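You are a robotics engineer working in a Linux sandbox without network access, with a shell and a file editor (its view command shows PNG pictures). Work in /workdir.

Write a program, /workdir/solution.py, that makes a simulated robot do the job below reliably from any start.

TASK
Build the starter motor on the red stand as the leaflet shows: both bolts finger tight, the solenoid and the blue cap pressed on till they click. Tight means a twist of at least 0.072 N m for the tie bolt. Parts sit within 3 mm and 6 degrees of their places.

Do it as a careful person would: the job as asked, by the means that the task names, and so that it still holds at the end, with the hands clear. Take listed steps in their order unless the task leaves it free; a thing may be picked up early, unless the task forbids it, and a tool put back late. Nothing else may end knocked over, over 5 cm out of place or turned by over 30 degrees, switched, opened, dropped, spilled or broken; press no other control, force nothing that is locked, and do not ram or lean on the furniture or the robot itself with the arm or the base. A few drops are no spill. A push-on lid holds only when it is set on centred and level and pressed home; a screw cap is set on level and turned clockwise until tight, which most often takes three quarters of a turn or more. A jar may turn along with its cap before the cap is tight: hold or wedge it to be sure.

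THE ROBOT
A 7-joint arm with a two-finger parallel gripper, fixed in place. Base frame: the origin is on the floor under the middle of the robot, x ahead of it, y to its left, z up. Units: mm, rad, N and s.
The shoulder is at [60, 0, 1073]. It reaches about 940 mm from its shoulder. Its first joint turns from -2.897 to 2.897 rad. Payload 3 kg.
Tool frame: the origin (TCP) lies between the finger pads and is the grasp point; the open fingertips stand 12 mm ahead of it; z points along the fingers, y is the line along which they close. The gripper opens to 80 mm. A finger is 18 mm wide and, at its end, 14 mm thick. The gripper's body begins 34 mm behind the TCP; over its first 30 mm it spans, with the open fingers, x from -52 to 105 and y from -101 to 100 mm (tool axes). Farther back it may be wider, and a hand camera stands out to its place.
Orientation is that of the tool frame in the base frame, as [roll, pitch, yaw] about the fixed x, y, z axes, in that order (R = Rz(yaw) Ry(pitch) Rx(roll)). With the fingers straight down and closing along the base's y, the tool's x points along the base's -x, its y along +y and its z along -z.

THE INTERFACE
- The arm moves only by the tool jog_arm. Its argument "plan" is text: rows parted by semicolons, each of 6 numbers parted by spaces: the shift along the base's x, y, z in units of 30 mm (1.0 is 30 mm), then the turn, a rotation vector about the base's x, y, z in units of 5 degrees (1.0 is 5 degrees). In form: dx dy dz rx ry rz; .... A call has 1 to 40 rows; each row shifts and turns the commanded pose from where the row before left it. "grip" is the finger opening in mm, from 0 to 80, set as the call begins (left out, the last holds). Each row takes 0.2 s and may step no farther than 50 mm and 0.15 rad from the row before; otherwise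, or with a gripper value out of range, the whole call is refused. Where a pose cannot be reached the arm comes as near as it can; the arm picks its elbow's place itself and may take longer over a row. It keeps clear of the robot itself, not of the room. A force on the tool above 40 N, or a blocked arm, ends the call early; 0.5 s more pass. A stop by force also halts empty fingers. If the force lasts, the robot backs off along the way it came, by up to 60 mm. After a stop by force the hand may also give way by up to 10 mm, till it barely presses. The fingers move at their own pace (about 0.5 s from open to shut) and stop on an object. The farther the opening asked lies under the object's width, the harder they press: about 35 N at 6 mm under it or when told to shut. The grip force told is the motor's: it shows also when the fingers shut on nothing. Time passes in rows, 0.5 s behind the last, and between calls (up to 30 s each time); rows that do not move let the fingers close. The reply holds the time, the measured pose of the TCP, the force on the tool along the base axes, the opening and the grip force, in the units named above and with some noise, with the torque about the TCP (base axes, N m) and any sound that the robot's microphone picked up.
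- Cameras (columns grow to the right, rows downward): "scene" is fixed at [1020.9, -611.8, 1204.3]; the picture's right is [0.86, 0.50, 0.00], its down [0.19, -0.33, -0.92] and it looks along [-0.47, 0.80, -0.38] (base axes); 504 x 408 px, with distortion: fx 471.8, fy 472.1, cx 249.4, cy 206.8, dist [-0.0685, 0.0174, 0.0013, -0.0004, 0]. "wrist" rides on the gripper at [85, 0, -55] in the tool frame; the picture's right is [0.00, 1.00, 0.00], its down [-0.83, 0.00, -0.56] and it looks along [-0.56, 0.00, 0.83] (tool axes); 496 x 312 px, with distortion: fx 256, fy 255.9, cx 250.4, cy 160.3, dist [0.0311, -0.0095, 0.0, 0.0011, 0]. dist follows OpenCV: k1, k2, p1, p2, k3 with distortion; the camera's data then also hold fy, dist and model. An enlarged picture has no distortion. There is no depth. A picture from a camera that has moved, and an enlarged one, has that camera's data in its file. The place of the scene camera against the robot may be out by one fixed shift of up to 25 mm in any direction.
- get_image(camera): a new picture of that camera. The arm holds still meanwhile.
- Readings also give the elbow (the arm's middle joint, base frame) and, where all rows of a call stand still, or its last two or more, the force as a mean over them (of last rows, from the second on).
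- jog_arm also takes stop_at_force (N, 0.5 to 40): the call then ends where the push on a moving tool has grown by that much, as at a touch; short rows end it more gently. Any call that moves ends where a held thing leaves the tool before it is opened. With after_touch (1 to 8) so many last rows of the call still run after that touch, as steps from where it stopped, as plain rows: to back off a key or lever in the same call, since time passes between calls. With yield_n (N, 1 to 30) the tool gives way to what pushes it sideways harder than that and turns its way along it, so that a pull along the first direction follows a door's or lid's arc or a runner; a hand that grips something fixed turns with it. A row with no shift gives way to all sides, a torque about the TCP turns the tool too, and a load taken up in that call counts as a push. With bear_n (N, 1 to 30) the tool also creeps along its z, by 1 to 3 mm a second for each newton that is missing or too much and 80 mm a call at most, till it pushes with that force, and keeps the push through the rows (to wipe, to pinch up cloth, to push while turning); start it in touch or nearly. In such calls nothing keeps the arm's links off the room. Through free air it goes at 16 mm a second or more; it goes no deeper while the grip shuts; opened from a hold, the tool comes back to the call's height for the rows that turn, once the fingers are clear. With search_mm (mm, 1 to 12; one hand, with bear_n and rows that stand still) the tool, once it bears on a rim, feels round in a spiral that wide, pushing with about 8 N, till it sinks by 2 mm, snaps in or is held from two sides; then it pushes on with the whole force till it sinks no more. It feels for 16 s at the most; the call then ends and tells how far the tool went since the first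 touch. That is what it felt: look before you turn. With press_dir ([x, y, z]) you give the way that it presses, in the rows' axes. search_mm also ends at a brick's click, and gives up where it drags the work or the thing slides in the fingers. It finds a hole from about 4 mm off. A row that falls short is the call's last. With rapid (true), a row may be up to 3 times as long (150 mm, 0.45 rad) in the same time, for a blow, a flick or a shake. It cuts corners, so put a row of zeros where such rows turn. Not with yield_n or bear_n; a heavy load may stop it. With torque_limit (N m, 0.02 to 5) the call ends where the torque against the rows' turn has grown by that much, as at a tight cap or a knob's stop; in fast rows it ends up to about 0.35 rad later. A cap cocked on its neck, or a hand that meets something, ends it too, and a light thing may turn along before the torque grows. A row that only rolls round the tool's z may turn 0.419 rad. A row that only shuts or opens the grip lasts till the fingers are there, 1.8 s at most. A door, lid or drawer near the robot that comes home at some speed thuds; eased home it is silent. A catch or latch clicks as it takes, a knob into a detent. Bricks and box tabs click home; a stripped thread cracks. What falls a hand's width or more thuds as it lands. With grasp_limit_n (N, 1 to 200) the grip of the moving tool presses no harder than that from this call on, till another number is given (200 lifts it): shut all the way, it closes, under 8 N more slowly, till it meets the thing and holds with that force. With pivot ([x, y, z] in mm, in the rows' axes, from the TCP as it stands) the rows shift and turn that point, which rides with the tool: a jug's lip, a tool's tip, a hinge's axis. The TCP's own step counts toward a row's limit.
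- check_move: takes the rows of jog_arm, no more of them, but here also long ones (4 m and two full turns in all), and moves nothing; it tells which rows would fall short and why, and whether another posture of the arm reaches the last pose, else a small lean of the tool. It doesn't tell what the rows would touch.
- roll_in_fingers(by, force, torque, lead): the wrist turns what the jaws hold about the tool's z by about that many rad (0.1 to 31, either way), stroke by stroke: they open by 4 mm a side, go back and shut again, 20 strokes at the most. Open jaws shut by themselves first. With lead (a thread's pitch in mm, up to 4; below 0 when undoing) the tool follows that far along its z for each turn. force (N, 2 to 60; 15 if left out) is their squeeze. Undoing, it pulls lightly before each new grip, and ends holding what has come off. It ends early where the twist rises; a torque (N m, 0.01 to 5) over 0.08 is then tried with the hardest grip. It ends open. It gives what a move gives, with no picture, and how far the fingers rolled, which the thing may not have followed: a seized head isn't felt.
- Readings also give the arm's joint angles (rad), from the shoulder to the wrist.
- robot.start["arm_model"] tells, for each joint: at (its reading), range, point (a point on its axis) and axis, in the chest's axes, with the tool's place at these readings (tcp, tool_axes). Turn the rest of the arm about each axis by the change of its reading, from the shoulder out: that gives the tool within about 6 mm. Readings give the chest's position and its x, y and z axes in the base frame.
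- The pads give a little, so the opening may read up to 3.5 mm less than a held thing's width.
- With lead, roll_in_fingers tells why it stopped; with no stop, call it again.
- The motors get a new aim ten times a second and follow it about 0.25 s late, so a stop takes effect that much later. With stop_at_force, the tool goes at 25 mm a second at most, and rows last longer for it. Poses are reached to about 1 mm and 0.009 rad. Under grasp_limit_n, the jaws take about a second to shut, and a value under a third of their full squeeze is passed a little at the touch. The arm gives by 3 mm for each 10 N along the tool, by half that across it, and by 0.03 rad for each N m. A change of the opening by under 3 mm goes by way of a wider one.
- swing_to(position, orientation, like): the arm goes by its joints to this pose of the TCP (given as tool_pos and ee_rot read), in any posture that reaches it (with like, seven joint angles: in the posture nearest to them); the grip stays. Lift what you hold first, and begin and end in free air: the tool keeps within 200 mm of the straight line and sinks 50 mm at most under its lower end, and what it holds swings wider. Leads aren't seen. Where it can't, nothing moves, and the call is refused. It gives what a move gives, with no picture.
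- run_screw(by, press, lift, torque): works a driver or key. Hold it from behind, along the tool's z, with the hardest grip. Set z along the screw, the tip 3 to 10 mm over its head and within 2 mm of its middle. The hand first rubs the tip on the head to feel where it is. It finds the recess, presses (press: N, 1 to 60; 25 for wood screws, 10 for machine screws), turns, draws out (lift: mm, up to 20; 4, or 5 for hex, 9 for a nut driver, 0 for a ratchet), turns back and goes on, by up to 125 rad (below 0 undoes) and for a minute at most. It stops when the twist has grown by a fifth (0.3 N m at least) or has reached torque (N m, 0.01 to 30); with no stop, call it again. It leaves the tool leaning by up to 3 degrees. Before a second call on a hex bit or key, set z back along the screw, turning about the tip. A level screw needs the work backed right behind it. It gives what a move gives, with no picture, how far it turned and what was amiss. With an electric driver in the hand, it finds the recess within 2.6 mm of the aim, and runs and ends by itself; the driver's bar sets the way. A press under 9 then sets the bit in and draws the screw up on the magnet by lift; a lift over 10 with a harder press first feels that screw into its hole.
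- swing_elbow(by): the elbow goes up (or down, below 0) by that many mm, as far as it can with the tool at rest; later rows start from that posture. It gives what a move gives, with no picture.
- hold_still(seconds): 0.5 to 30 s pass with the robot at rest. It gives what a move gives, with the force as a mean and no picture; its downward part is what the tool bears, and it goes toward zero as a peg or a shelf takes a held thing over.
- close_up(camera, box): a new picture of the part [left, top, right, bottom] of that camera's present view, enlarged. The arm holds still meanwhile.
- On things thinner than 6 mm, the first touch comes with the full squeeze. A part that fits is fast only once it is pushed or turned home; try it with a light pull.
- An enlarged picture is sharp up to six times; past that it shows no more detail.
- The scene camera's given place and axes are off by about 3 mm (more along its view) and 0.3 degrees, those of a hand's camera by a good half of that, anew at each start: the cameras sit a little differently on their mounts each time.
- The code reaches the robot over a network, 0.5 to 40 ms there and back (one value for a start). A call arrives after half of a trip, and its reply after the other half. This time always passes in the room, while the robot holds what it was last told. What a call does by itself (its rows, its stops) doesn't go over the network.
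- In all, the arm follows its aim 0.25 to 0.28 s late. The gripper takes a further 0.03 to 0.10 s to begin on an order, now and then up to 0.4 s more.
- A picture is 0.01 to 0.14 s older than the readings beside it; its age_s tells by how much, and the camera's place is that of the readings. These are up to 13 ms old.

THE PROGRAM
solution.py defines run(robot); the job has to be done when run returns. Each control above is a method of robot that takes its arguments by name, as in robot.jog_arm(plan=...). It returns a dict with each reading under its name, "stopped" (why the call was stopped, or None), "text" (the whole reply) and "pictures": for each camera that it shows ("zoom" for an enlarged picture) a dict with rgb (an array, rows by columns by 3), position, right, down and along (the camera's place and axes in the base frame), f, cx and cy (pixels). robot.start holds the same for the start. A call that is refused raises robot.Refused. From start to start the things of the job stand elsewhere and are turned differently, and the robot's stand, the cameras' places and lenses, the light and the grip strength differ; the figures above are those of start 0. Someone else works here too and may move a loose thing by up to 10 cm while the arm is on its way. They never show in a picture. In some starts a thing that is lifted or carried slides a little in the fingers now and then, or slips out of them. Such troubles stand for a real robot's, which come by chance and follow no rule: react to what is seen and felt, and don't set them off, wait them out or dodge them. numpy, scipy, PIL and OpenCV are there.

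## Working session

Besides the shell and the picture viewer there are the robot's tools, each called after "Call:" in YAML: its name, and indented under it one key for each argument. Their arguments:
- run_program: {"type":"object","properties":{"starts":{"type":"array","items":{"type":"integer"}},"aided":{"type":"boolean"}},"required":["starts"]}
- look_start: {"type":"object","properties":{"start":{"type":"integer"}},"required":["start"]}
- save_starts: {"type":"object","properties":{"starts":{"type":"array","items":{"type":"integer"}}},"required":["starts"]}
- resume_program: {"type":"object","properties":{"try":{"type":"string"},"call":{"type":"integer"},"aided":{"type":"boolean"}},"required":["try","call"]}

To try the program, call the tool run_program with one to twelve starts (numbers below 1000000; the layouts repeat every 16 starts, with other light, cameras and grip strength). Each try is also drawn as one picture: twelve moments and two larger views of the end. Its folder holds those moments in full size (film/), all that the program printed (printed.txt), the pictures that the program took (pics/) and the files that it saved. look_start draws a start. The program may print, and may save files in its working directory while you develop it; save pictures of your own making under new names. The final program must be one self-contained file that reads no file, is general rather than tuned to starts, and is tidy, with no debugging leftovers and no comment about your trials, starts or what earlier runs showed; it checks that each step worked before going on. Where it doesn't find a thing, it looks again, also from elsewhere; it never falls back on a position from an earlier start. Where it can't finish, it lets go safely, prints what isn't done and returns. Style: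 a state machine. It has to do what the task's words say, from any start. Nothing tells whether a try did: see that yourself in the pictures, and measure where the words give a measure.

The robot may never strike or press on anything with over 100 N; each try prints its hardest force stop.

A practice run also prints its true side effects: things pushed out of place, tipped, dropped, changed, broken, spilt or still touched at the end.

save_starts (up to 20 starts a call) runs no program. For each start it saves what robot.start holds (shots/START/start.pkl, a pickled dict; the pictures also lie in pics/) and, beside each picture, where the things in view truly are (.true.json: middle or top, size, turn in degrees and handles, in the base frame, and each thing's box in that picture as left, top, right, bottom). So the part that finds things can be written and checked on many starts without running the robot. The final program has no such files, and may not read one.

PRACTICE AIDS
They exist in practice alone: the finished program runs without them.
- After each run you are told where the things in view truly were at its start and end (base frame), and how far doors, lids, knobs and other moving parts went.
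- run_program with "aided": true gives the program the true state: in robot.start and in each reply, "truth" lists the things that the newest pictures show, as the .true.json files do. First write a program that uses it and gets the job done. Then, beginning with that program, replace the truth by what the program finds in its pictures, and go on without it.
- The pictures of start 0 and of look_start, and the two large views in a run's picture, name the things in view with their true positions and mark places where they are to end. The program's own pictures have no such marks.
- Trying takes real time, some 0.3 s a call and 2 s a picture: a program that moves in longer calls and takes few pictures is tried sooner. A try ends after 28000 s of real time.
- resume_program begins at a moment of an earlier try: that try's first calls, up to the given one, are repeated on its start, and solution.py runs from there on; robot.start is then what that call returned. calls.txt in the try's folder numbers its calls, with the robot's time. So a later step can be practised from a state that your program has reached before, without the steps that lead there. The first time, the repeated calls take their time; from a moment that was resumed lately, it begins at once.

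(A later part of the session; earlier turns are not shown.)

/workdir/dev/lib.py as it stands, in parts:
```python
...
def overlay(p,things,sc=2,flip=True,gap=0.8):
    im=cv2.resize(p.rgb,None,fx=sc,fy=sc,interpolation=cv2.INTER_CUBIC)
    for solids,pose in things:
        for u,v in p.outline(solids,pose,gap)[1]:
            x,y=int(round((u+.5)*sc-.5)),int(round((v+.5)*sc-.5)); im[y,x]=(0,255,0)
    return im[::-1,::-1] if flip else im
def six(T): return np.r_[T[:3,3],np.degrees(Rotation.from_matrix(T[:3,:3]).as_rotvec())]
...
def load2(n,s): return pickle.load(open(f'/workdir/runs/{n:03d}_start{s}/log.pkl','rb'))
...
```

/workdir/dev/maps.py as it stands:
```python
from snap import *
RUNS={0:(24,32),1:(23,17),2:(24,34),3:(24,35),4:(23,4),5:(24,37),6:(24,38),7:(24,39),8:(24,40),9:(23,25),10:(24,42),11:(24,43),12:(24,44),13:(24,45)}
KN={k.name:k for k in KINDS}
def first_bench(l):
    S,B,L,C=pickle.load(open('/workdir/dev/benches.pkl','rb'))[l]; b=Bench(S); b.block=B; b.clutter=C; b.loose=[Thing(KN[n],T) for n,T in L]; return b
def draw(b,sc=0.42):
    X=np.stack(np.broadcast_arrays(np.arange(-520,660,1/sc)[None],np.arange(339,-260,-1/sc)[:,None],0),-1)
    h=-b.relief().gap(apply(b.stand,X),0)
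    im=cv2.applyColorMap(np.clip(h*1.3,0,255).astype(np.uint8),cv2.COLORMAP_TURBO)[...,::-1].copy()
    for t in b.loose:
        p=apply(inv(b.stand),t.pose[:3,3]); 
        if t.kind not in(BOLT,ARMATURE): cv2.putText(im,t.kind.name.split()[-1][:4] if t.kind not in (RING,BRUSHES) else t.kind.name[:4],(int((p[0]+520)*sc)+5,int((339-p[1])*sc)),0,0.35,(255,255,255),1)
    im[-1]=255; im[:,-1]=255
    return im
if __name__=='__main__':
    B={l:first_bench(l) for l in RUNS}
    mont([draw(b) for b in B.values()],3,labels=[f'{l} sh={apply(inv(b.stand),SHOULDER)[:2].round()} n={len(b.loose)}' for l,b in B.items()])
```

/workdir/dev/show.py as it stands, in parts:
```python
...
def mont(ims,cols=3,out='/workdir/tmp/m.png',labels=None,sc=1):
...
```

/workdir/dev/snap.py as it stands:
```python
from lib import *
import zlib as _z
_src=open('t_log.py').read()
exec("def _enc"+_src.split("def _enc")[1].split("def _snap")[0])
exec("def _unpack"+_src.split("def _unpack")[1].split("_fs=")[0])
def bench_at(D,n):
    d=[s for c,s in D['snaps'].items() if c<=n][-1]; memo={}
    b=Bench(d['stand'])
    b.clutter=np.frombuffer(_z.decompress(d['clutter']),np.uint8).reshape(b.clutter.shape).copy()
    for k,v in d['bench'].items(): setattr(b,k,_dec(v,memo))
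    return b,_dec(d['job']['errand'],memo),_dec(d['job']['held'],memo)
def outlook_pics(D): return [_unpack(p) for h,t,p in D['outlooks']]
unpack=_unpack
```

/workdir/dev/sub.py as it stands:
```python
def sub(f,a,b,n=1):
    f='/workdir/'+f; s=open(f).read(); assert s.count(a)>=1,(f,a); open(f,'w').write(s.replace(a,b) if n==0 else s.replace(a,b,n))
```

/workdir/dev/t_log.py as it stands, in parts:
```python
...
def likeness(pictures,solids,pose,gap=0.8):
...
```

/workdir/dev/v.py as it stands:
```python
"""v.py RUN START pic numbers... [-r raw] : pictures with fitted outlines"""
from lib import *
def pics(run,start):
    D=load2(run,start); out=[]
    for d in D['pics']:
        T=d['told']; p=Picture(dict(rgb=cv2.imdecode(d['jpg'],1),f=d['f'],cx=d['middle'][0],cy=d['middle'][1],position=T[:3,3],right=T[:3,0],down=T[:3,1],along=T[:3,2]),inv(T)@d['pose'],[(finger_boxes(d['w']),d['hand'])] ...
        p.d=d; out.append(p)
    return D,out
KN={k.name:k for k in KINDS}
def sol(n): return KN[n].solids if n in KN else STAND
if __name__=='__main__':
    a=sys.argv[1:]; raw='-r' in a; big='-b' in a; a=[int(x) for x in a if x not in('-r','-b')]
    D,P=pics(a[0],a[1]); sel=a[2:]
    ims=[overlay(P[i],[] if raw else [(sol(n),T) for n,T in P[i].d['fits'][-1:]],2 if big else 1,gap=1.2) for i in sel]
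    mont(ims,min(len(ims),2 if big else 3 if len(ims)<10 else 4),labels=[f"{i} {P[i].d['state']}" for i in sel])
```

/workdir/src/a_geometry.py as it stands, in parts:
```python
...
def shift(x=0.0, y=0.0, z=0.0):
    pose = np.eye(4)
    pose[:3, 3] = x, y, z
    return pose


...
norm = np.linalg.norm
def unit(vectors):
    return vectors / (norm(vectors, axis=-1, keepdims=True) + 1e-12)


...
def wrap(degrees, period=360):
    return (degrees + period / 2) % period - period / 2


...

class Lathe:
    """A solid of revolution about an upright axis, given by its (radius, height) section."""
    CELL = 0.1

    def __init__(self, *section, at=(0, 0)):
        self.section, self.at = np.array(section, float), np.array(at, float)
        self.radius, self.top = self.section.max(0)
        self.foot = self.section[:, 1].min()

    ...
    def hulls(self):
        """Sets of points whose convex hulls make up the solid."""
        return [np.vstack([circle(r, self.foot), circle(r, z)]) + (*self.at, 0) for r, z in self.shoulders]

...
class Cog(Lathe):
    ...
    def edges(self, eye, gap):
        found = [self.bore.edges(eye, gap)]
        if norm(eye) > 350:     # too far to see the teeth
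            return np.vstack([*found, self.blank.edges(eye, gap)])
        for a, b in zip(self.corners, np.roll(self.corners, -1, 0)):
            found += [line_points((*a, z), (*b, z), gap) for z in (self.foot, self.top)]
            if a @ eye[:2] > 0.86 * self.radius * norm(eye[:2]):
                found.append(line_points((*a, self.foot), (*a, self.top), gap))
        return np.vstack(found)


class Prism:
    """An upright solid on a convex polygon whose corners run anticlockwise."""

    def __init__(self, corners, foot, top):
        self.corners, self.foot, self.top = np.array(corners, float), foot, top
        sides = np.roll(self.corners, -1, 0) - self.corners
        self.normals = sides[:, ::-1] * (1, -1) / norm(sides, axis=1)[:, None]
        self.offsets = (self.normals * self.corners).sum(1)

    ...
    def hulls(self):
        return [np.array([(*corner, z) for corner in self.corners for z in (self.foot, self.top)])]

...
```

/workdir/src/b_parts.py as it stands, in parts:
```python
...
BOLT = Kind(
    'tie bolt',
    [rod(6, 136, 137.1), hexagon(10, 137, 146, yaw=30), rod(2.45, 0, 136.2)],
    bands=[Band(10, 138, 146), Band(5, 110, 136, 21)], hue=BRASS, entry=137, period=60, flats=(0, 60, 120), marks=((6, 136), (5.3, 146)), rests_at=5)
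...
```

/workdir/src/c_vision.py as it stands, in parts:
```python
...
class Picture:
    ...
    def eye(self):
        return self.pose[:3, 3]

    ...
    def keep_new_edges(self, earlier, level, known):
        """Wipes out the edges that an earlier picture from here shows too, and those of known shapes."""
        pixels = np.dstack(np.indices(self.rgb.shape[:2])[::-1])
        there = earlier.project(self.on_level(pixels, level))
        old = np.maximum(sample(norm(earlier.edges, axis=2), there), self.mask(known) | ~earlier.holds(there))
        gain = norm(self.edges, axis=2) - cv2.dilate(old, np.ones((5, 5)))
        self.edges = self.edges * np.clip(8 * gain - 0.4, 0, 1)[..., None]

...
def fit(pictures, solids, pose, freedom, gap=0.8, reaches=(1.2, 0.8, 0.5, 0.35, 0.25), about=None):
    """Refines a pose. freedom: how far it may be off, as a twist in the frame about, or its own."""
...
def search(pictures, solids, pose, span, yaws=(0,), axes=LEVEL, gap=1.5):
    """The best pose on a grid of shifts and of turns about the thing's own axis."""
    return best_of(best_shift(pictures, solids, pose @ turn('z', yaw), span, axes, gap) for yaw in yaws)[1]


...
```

View /workdir/tmp/m.png

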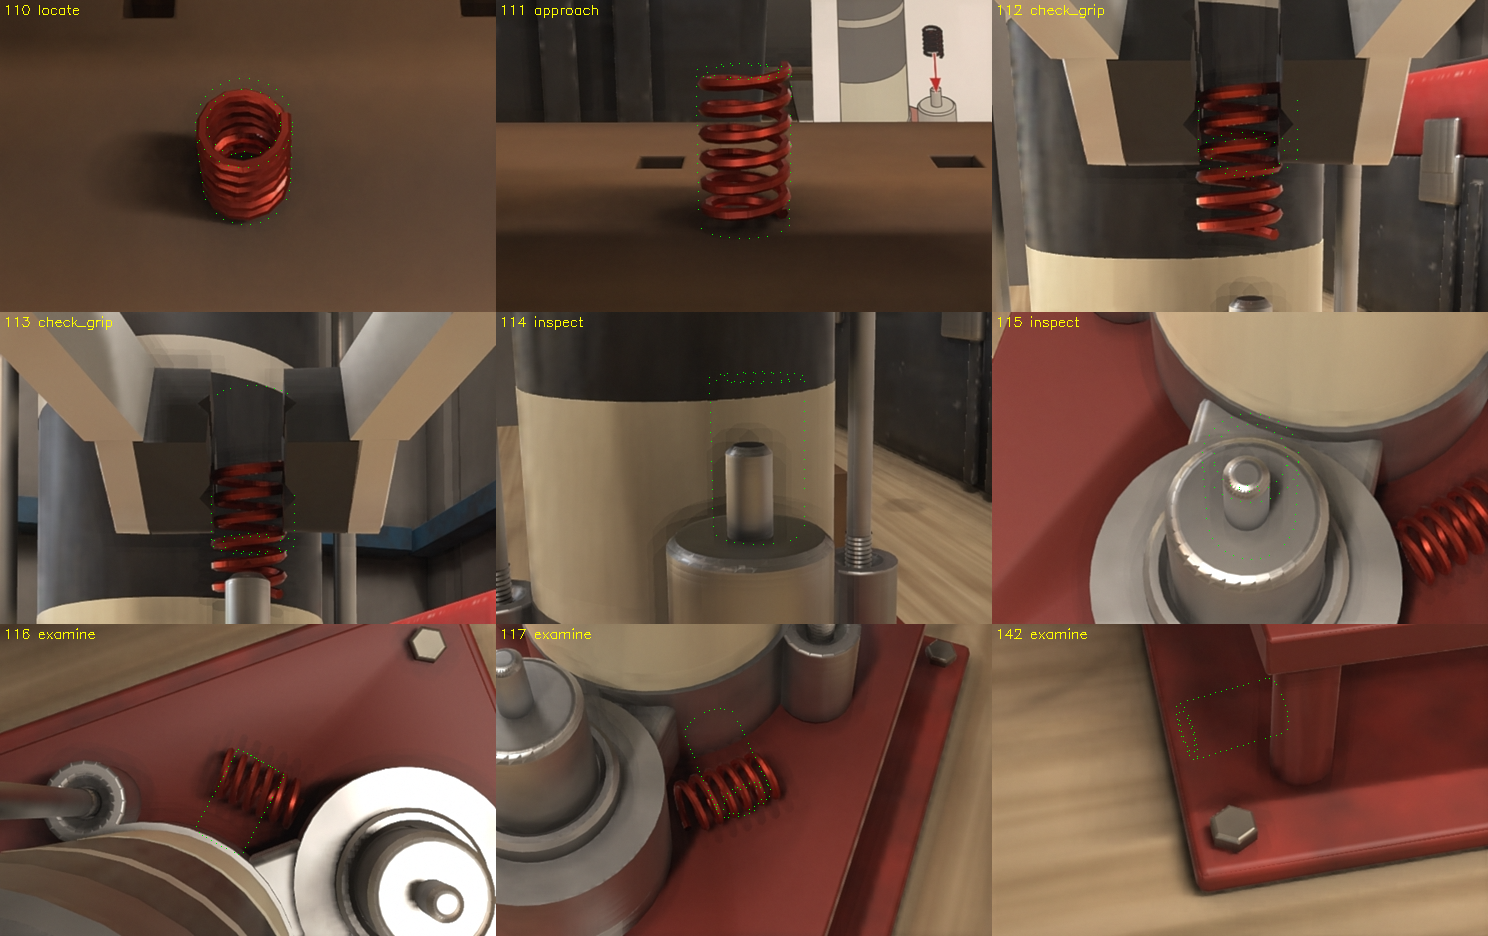

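```bash
cd /workdir; awk '/CHECK_GRIP planet gear call=1[0-5]/,/LOCATE/' runs/026_start15/log.txt | cut -c1-150 | grep -v AGAIN; cd dev;  python3 v.py 26 15 16 19 20 21 24 26; python3 - <<'E'
from maps import *
D=load2(26,15); b,e,h=bench_at(D,135); print(six(b.stand))
E
```

```text
CHECK_GRIP planet gear call=129 cpu=62 real=211
  see [19] 0.60 stand[-1.41 14.62 117.14 -0.37 -0.12 29.98] grip[-0.50 0.22 0.41 0.00 0.16 -0.17]
INSERT planet gear call=130 cpu=62 real=212
    #131 jog_arm 4 {} t=245.9 p=[693.8, 35.1, 865.9] F=[0.3, 0.4, 0.1] w=16.5 g=25.1 
    #132 jog_arm 4 {} t=247.2 p=[693.3, 36.0, 866.0] F=[-0.1, -0.2, -1.0] w=16.5 g=25.5 
    #133 jog_arm 4 {} t=248.5 p=[692.7, 34.8, 865.7] F=[0.2, -0.5, 0.1] w=16.5 g=24.8 
    #134 jog_arm 4 {} t=249.8 p=[692.7, 34.8, 865.7] F=[0.0, -0.8, -0.1] w=16.5 g=25.1 
    #135 jog_arm 20 {'stop_at_force': 8} t=254.4 p=[693.6, 35.6, 851.6] F=[0.5, 0.0, 1.3] w=16.5 g=25.2 stopped in row 20: TOUCH
RELEASE planet gear call=135 cpu=62 real=222
    #136 jog_arm 2 {'grip': 24.5} t=255.8 p=[693.6, 35.6, 851.6] F=[0.5, 0.0, 0.1] w=24.5 g=0.0 
    #137 jog_arm 8 {} t=257.9 p=[693.0, 36.6, 875.0] F=[0.5, 0.4, -0.4] w=24.5 g=0.0 
INSPECT planet gear call=137 cpu=62 real=224
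    #139 jog_arm 4 {} t=259.3 p=[693.8, 35.4, 881.0] F=[0.3, 0.1, 0.5] w=24.5 g=0.1 
    #140 jog_arm 15 {'grip': 80.0} t=262.8 p=[704.7, 60.9, 910.6] F=[0.0, -0.2, -0.1] w=79.7 g=0.0 
  see [20, 21] 0.61 stand[-1.27 14.97 97.58 -0.02 0.00 30.36] 
LOCATE planet gear call=141 cpu=63 real=229
CHECK_GRIP planet gear call=151 cpu=64 real=242
  see [24] 0.64 stand[-0.73 14.16 116.89 0.08 -0.04 59.73] grip[0.47 0.62 0.16 -0.00 -0.09 0.08]
INSERT planet gear call=152 cpu=65 real=243
    #153 jog_arm 4 {} t=283.7 p=[693.9, 35.5, 869.3] F=[-0.5, -0.4, -0.1] w=16.8 g=25.2 
    #154 jog_arm 20 {'stop_at_force': 8} t=288.4 p=[694.4, 36.4, 853.8] F=[-1.4, -0.4, 0.7] w=16.8 g=24.8 stopped in row 20: TOUCH
RELEASE planet gear call=154 cpu=65 real=249
    #155 jog_arm 5 {} t=290.0 p=[693.8, 33.7, 854.8] F=[-0.1, 0.4, 0.5] w=16.8 g=24.8 
    #156 jog_arm 2 {'grip': 24.5} t=290.9 p=[693.8, 33.7, 854.8] F=[-0.3, -0.3, -0.7] w=25.2 g=0.1 
    #157 jog_arm 8 {} t=293.0 p=[693.3, 34.6, 875.8] F=[-0.2, -0.3, -0.2] w=25.2 g=0.0 
INSPECT planet gear call=157 cpu=65 real=252
    #159 jog_arm 4 {} t=294.4 p=[693.3, 34.4, 881.5] F=[-0.1, -0.4, -0.6] w=25.2 g=0.0 
    #160 jog_arm 15 {'grip': 80.0} t=297.9 p=[704.4, 60.7, 911.2] F=[0.6, 0.1, 0.1] w=79.6 g=0.1 
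  see [25, 26] 0.71 stand[0.92 13.98 97.61 -0.02 0.08 60.29] 
TICK_OFF planet gear call=161 cpu=66 real=257
CHOOSE planet gear call=161 cpu=66 real=257
LOCATE planet gear call=161 cpu=67 real=258
[679.15  34.96 739.15  -0.     0.   -89.99]
```

View /workdir/tmp/m.png

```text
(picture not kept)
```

```bash
cd /workdir/dev; python3 - <<'E'
from sub import sub
if 'class Coil' not in open('/workdir/src/a_geometry.py').read():
  sub('src/a_geometry.py','''class Prism:''','''class Coil(Lathe):
    """A right-handed helical spring."""

    def __init__(self, radius, wire, turns, height):
        super().__init__((radius - wire, 0), (radius + wire, 0), (radius + wire, height), (radius - wire, height))
        self.middle, self.wire, self.turns = radius, wire, turns
        self.lead = (height - 2 * wire) / (2 * np.pi * turns)   # per rad

    def contains(self, points):
        x, y, z = np.moveaxis(points, -1, 0)
        above = wrap(z - self.wire - self.lead * np.arctan2(y, x), 2 * np.pi * self.lead)
        return (np.hypot(np.hypot(x, y) - self.middle, above) < self.wire - 0.05) & (0 < z) & (z < self.top)

    def edges(self, eye, gap):
        if norm(eye) > FAR:
            return super().edges(eye, gap)
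        a = np.arange(0, 2 * np.pi * self.turns, gap / self.middle)
        points = np.c_[self.middle * np.cos(a), self.middle * np.sin(a), self.wire + self.lead * a]
        along = unit(np.c_[-points[:, 1], points[:, 0], self.lead + 0 * a])
        aside = self.wire * unit(np.cross(along, eye - points))
        return np.vstack([np.c_[points + side * aside, along] for side in (-1, 1)])


class Prism:''')
  sub('src/a_geometry.py',"if norm(eye) > 350:     # too far to see the teeth","if norm(eye) > FAR:")
  sub('src/a_geometry.py',"class Lathe:","FAR = 350   # from here on, the camera does not show teeth and coils\n\n\nclass Lathe:")
E
cat > q.py <<'E'
from v import *
from scipy.optimize import minimize
D,P=pics(26,15)
sets=[([110,111],P[111].d['fits'][-1][1]),([112],P[112].d['fits'][0][1]),([116,117],P[116].d['fits'][2][1])]
S=[Coil(5.1,0.75,6,20)]; poses=[]
for idx,T in sets:
    V=[P[i] for i in idx]; t=time.time()
    T=search(V,S,T,2.5,np.arange(0,360,30),axes=V[-1].pose[:3,:2].T); l=0.1*(idx[0]==116)+0.003
    for _ in range(2): T=fit(V,S,T,(1,1,1,l,l,0.3),0.5,about=T@shift(z=10))
    poses.append(T); print(likeness(V,S,T),six(T),time.time()-t)
def f(x):
    S=[Coil(*x)]; s=0
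    for (idx,_),T in zip(sets,poses):
        V=[P[i] for i in idx]; T=fit(V,S,T,(1,1,1,.003,.003,0.3),0.5,(0.4,0.25)); s+=likeness(V,S,T,0.5)
    return -s/3
x=np.array([5.1,0.75,6,20.])
for it in range(2):
  for k,st in enumerate((0.1,0.05,0.1,0.2)):
    c=[x+np.eye(4)[k]*st*j for j in (-2,-1,0,1,2)]; v=[f(y) for y in c]; x=c[np.argmin(v)]; print(x,np.round(v,3))
S=[Coil(*x)]
mont([overlay(P[i],[(S,fit([P[j] for j in idx],S,T,(1,1,1,.003,.003,0.3),0.5,(0.4,0.25)))],1,gap=0.3) for (idx,_),T in zip(sets,poses) for i in idx],3)
E
python3 q.py
```

```text
0.6510848775175971 [713.89 252.16 791.85  -0.04   0.07 -90.12] 0.6060986518859863
0.7771486896242686 [677.31 -22.59 856.95  -0.     0.08 -15.1 ] 0.29951000213623047
0.5925378388405642 [701.03  -7.13 793.56 -39.26  83.41  39.95] 0.6148521900177002
[ 5.    0.75  6.   20.  ] [-0.68 -0.68 -0.68 -0.65 -0.63]
[ 5.    0.65  6.   20.  ] [-0.7  -0.7  -0.68 -0.65 -0.61]
[ 5.    0.65  6.   20.  ] [-0.54 -0.69 -0.7  -0.65 -0.55]
[ 5.    0.65  6.   20.  ] [-0.6  -0.68 -0.7  -0.69 -0.66]
[ 5.    0.65  6.   20.  ] [-0.68 -0.69 -0.7  -0.68 -0.66]
[ 5.    0.65  6.   20.  ] [-0.66 -0.68 -0.7  -0.7  -0.68]
[ 5.    0.65  6.   20.  ] [-0.54 -0.69 -0.7  -0.65 -0.55]
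[ 5.    0.65  6.   20.  ] [-0.6  -0.68 -0.7  -0.69 -0.66]
```

View /workdir/tmp/m.png

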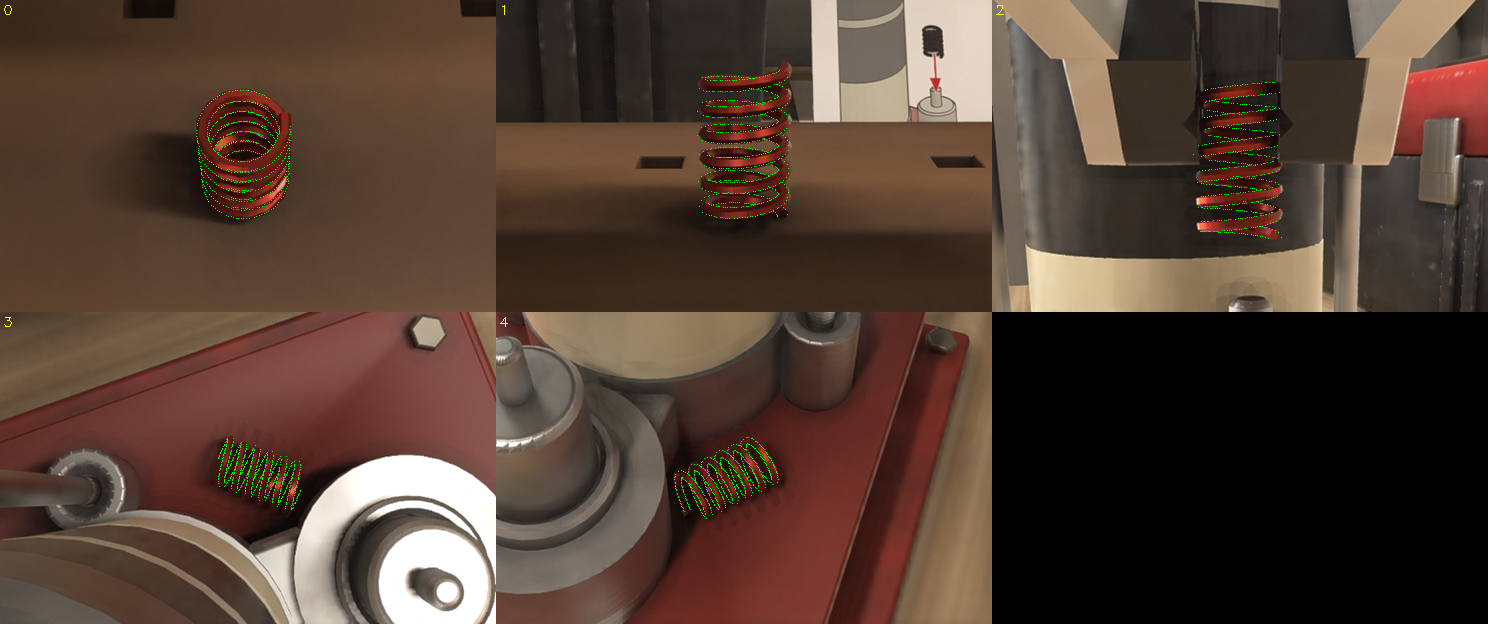

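```bash
cd /workdir; grep -h -B1 'left the tool' runs/02[346]_start*/log.txt | grep -v '^--' | sed -e 's/cpu=.*//; s/jog_arm//; s/F=.*w=/w=/; s/the held thing left the tool//; s/RESET//' | paste - - | cut -c1-200; ls runs | tr '\n' ' '
```

```text
CARRY planet gear call=176 	    #177  36 {} t=283.1 p=[69.0, 704.0, 782.2] w=0.0 g=21.4 stopped in row 9: ; 
CARRY return spring call=538 	    #539  31 {} t=1340.5 p=[329.1, 538.4, 981.1] w=0.0 g=18.4 the forearm leant on something, up to 13 N | heard: thud | stopped in row 20: ; 
CARRY planet gear call=141 	    #142  24 {} t=274.0 p=[403.0, 373.8, 778.0] w=0.0 g=22.9 stopped in row 10: ; 
CARRY bearing disc call=228 	    #229  30 {} t=407.8 p=[635.5, 366.2, 793.5] w=0.0 g=21.5 stopped in row 14: ; 
  see [89] 0.41 stand[-227.51 66.43 4.95 0.06 0.27 55.22] 	    #412  12 {} t=872.6 p=[378.3, 677.4, 932.5] w=0.0 g=21.9 stopped in row 8: ; 
CARRY solenoid core call=538 	    #539  25 {} t=1278.9 p=[531.6, 429.1, 865.4] w=0.0 g=22.6 stopped in row 25: ; 
CARRY bearing disc call=208 	    #209  34 {} t=441.4 p=[464.4, 312.5, 769.5] w=0.1 g=21.0 stopped in row 9: ; 
002_start1 003_start7 004_start1 005_start1 006_start1 007_start1 008_start0 008_start12 008_start13 008_start2 008_start3 008_start4 008_start6 008_start7 009_start3 010_start3 011_start3 012_start3 012_start4 012_start5 012_start8 013_start3 013_start4 014_start4 015_start4 016_start4 017_start4 018_start4 019_start4 020_start4 021_start4 022_start4 023_start17 023_start25 023_start4 024_start32 024_start33 024_start34 024_start35 024_start37 024_start38 024_start39 024_start40 024_start42 024_start43 024_start44 024_start45 025_start4 026_start14 026_start15 026_start34 
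```

```bash
cd /workdir/dev; cat > q.py <<'E'
from v import *
D,P=pics(26,34)
p=P[82]; ims=[overlay(p,[(BOLT.solids,T)],1,gap=0.5) for n,T in p.d['fits'][:3]]+[overlay(P[i],[(BOLT.solids,P[i].d['fits'][0][1])],1,gap=0.5) for i in (75,80,85)]
mont(ims,3)
E
python3 q.py
```

```text
(no output)
```

View /workdir/tmp/m.png

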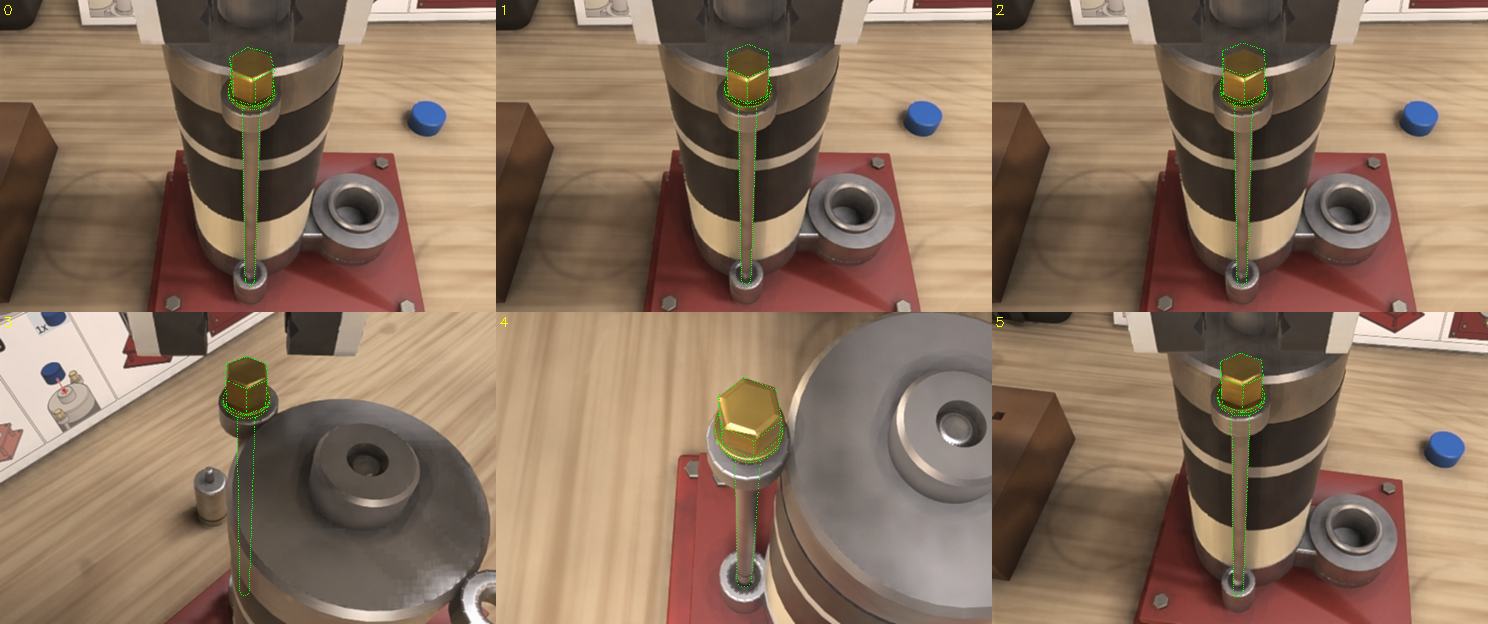

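```bash
cd /workdir/dev; cat > q.py <<'E'
from maps import *
ims=[];lab=[]
for st,sel in((15,(0,1,2,3,4,5)),(34,(0,1))):
    D=load2(26,st); O=outlook_pics(D); print([(s[0],s[3]) for s in D['scans']][:12])
    for k in sel:
        if k>=len(D['scans']): continue
        n,d,i,name=D['scans'][k]; b,e,h=bench_at(D,n); p=unpack(d)
        known=[hull for t in b.loose+b.fitted if t is not e.part for hull in t.hulls()]
        p.keep_new_edges(O[i],b.height,known)
        im=p.rgb.astype(float); a=norm(p.edges,axis=2)[...,None]; ims.append((im*(1-a)+a*np.array([0,255,255])).astype(np.uint8)); lab.append(f'{st} {n} {name}')
mont(ims,3,labels=lab)
E
python3 q.py
```

```text
[(173, 'planet gear'), (176, 'planet gear'), (182, 'planet gear'), (189, 'planet gear'), (195, 'planet gear'), (585, 'return spring'), (592, 'return spring'), (598, 'return spring'), (604, 'return spring'), (611, 'return spring'), (618, 'return spring'), (624, 'return spring')]
[(213, 'bearing disc'), (265, 'field yoke')]
```

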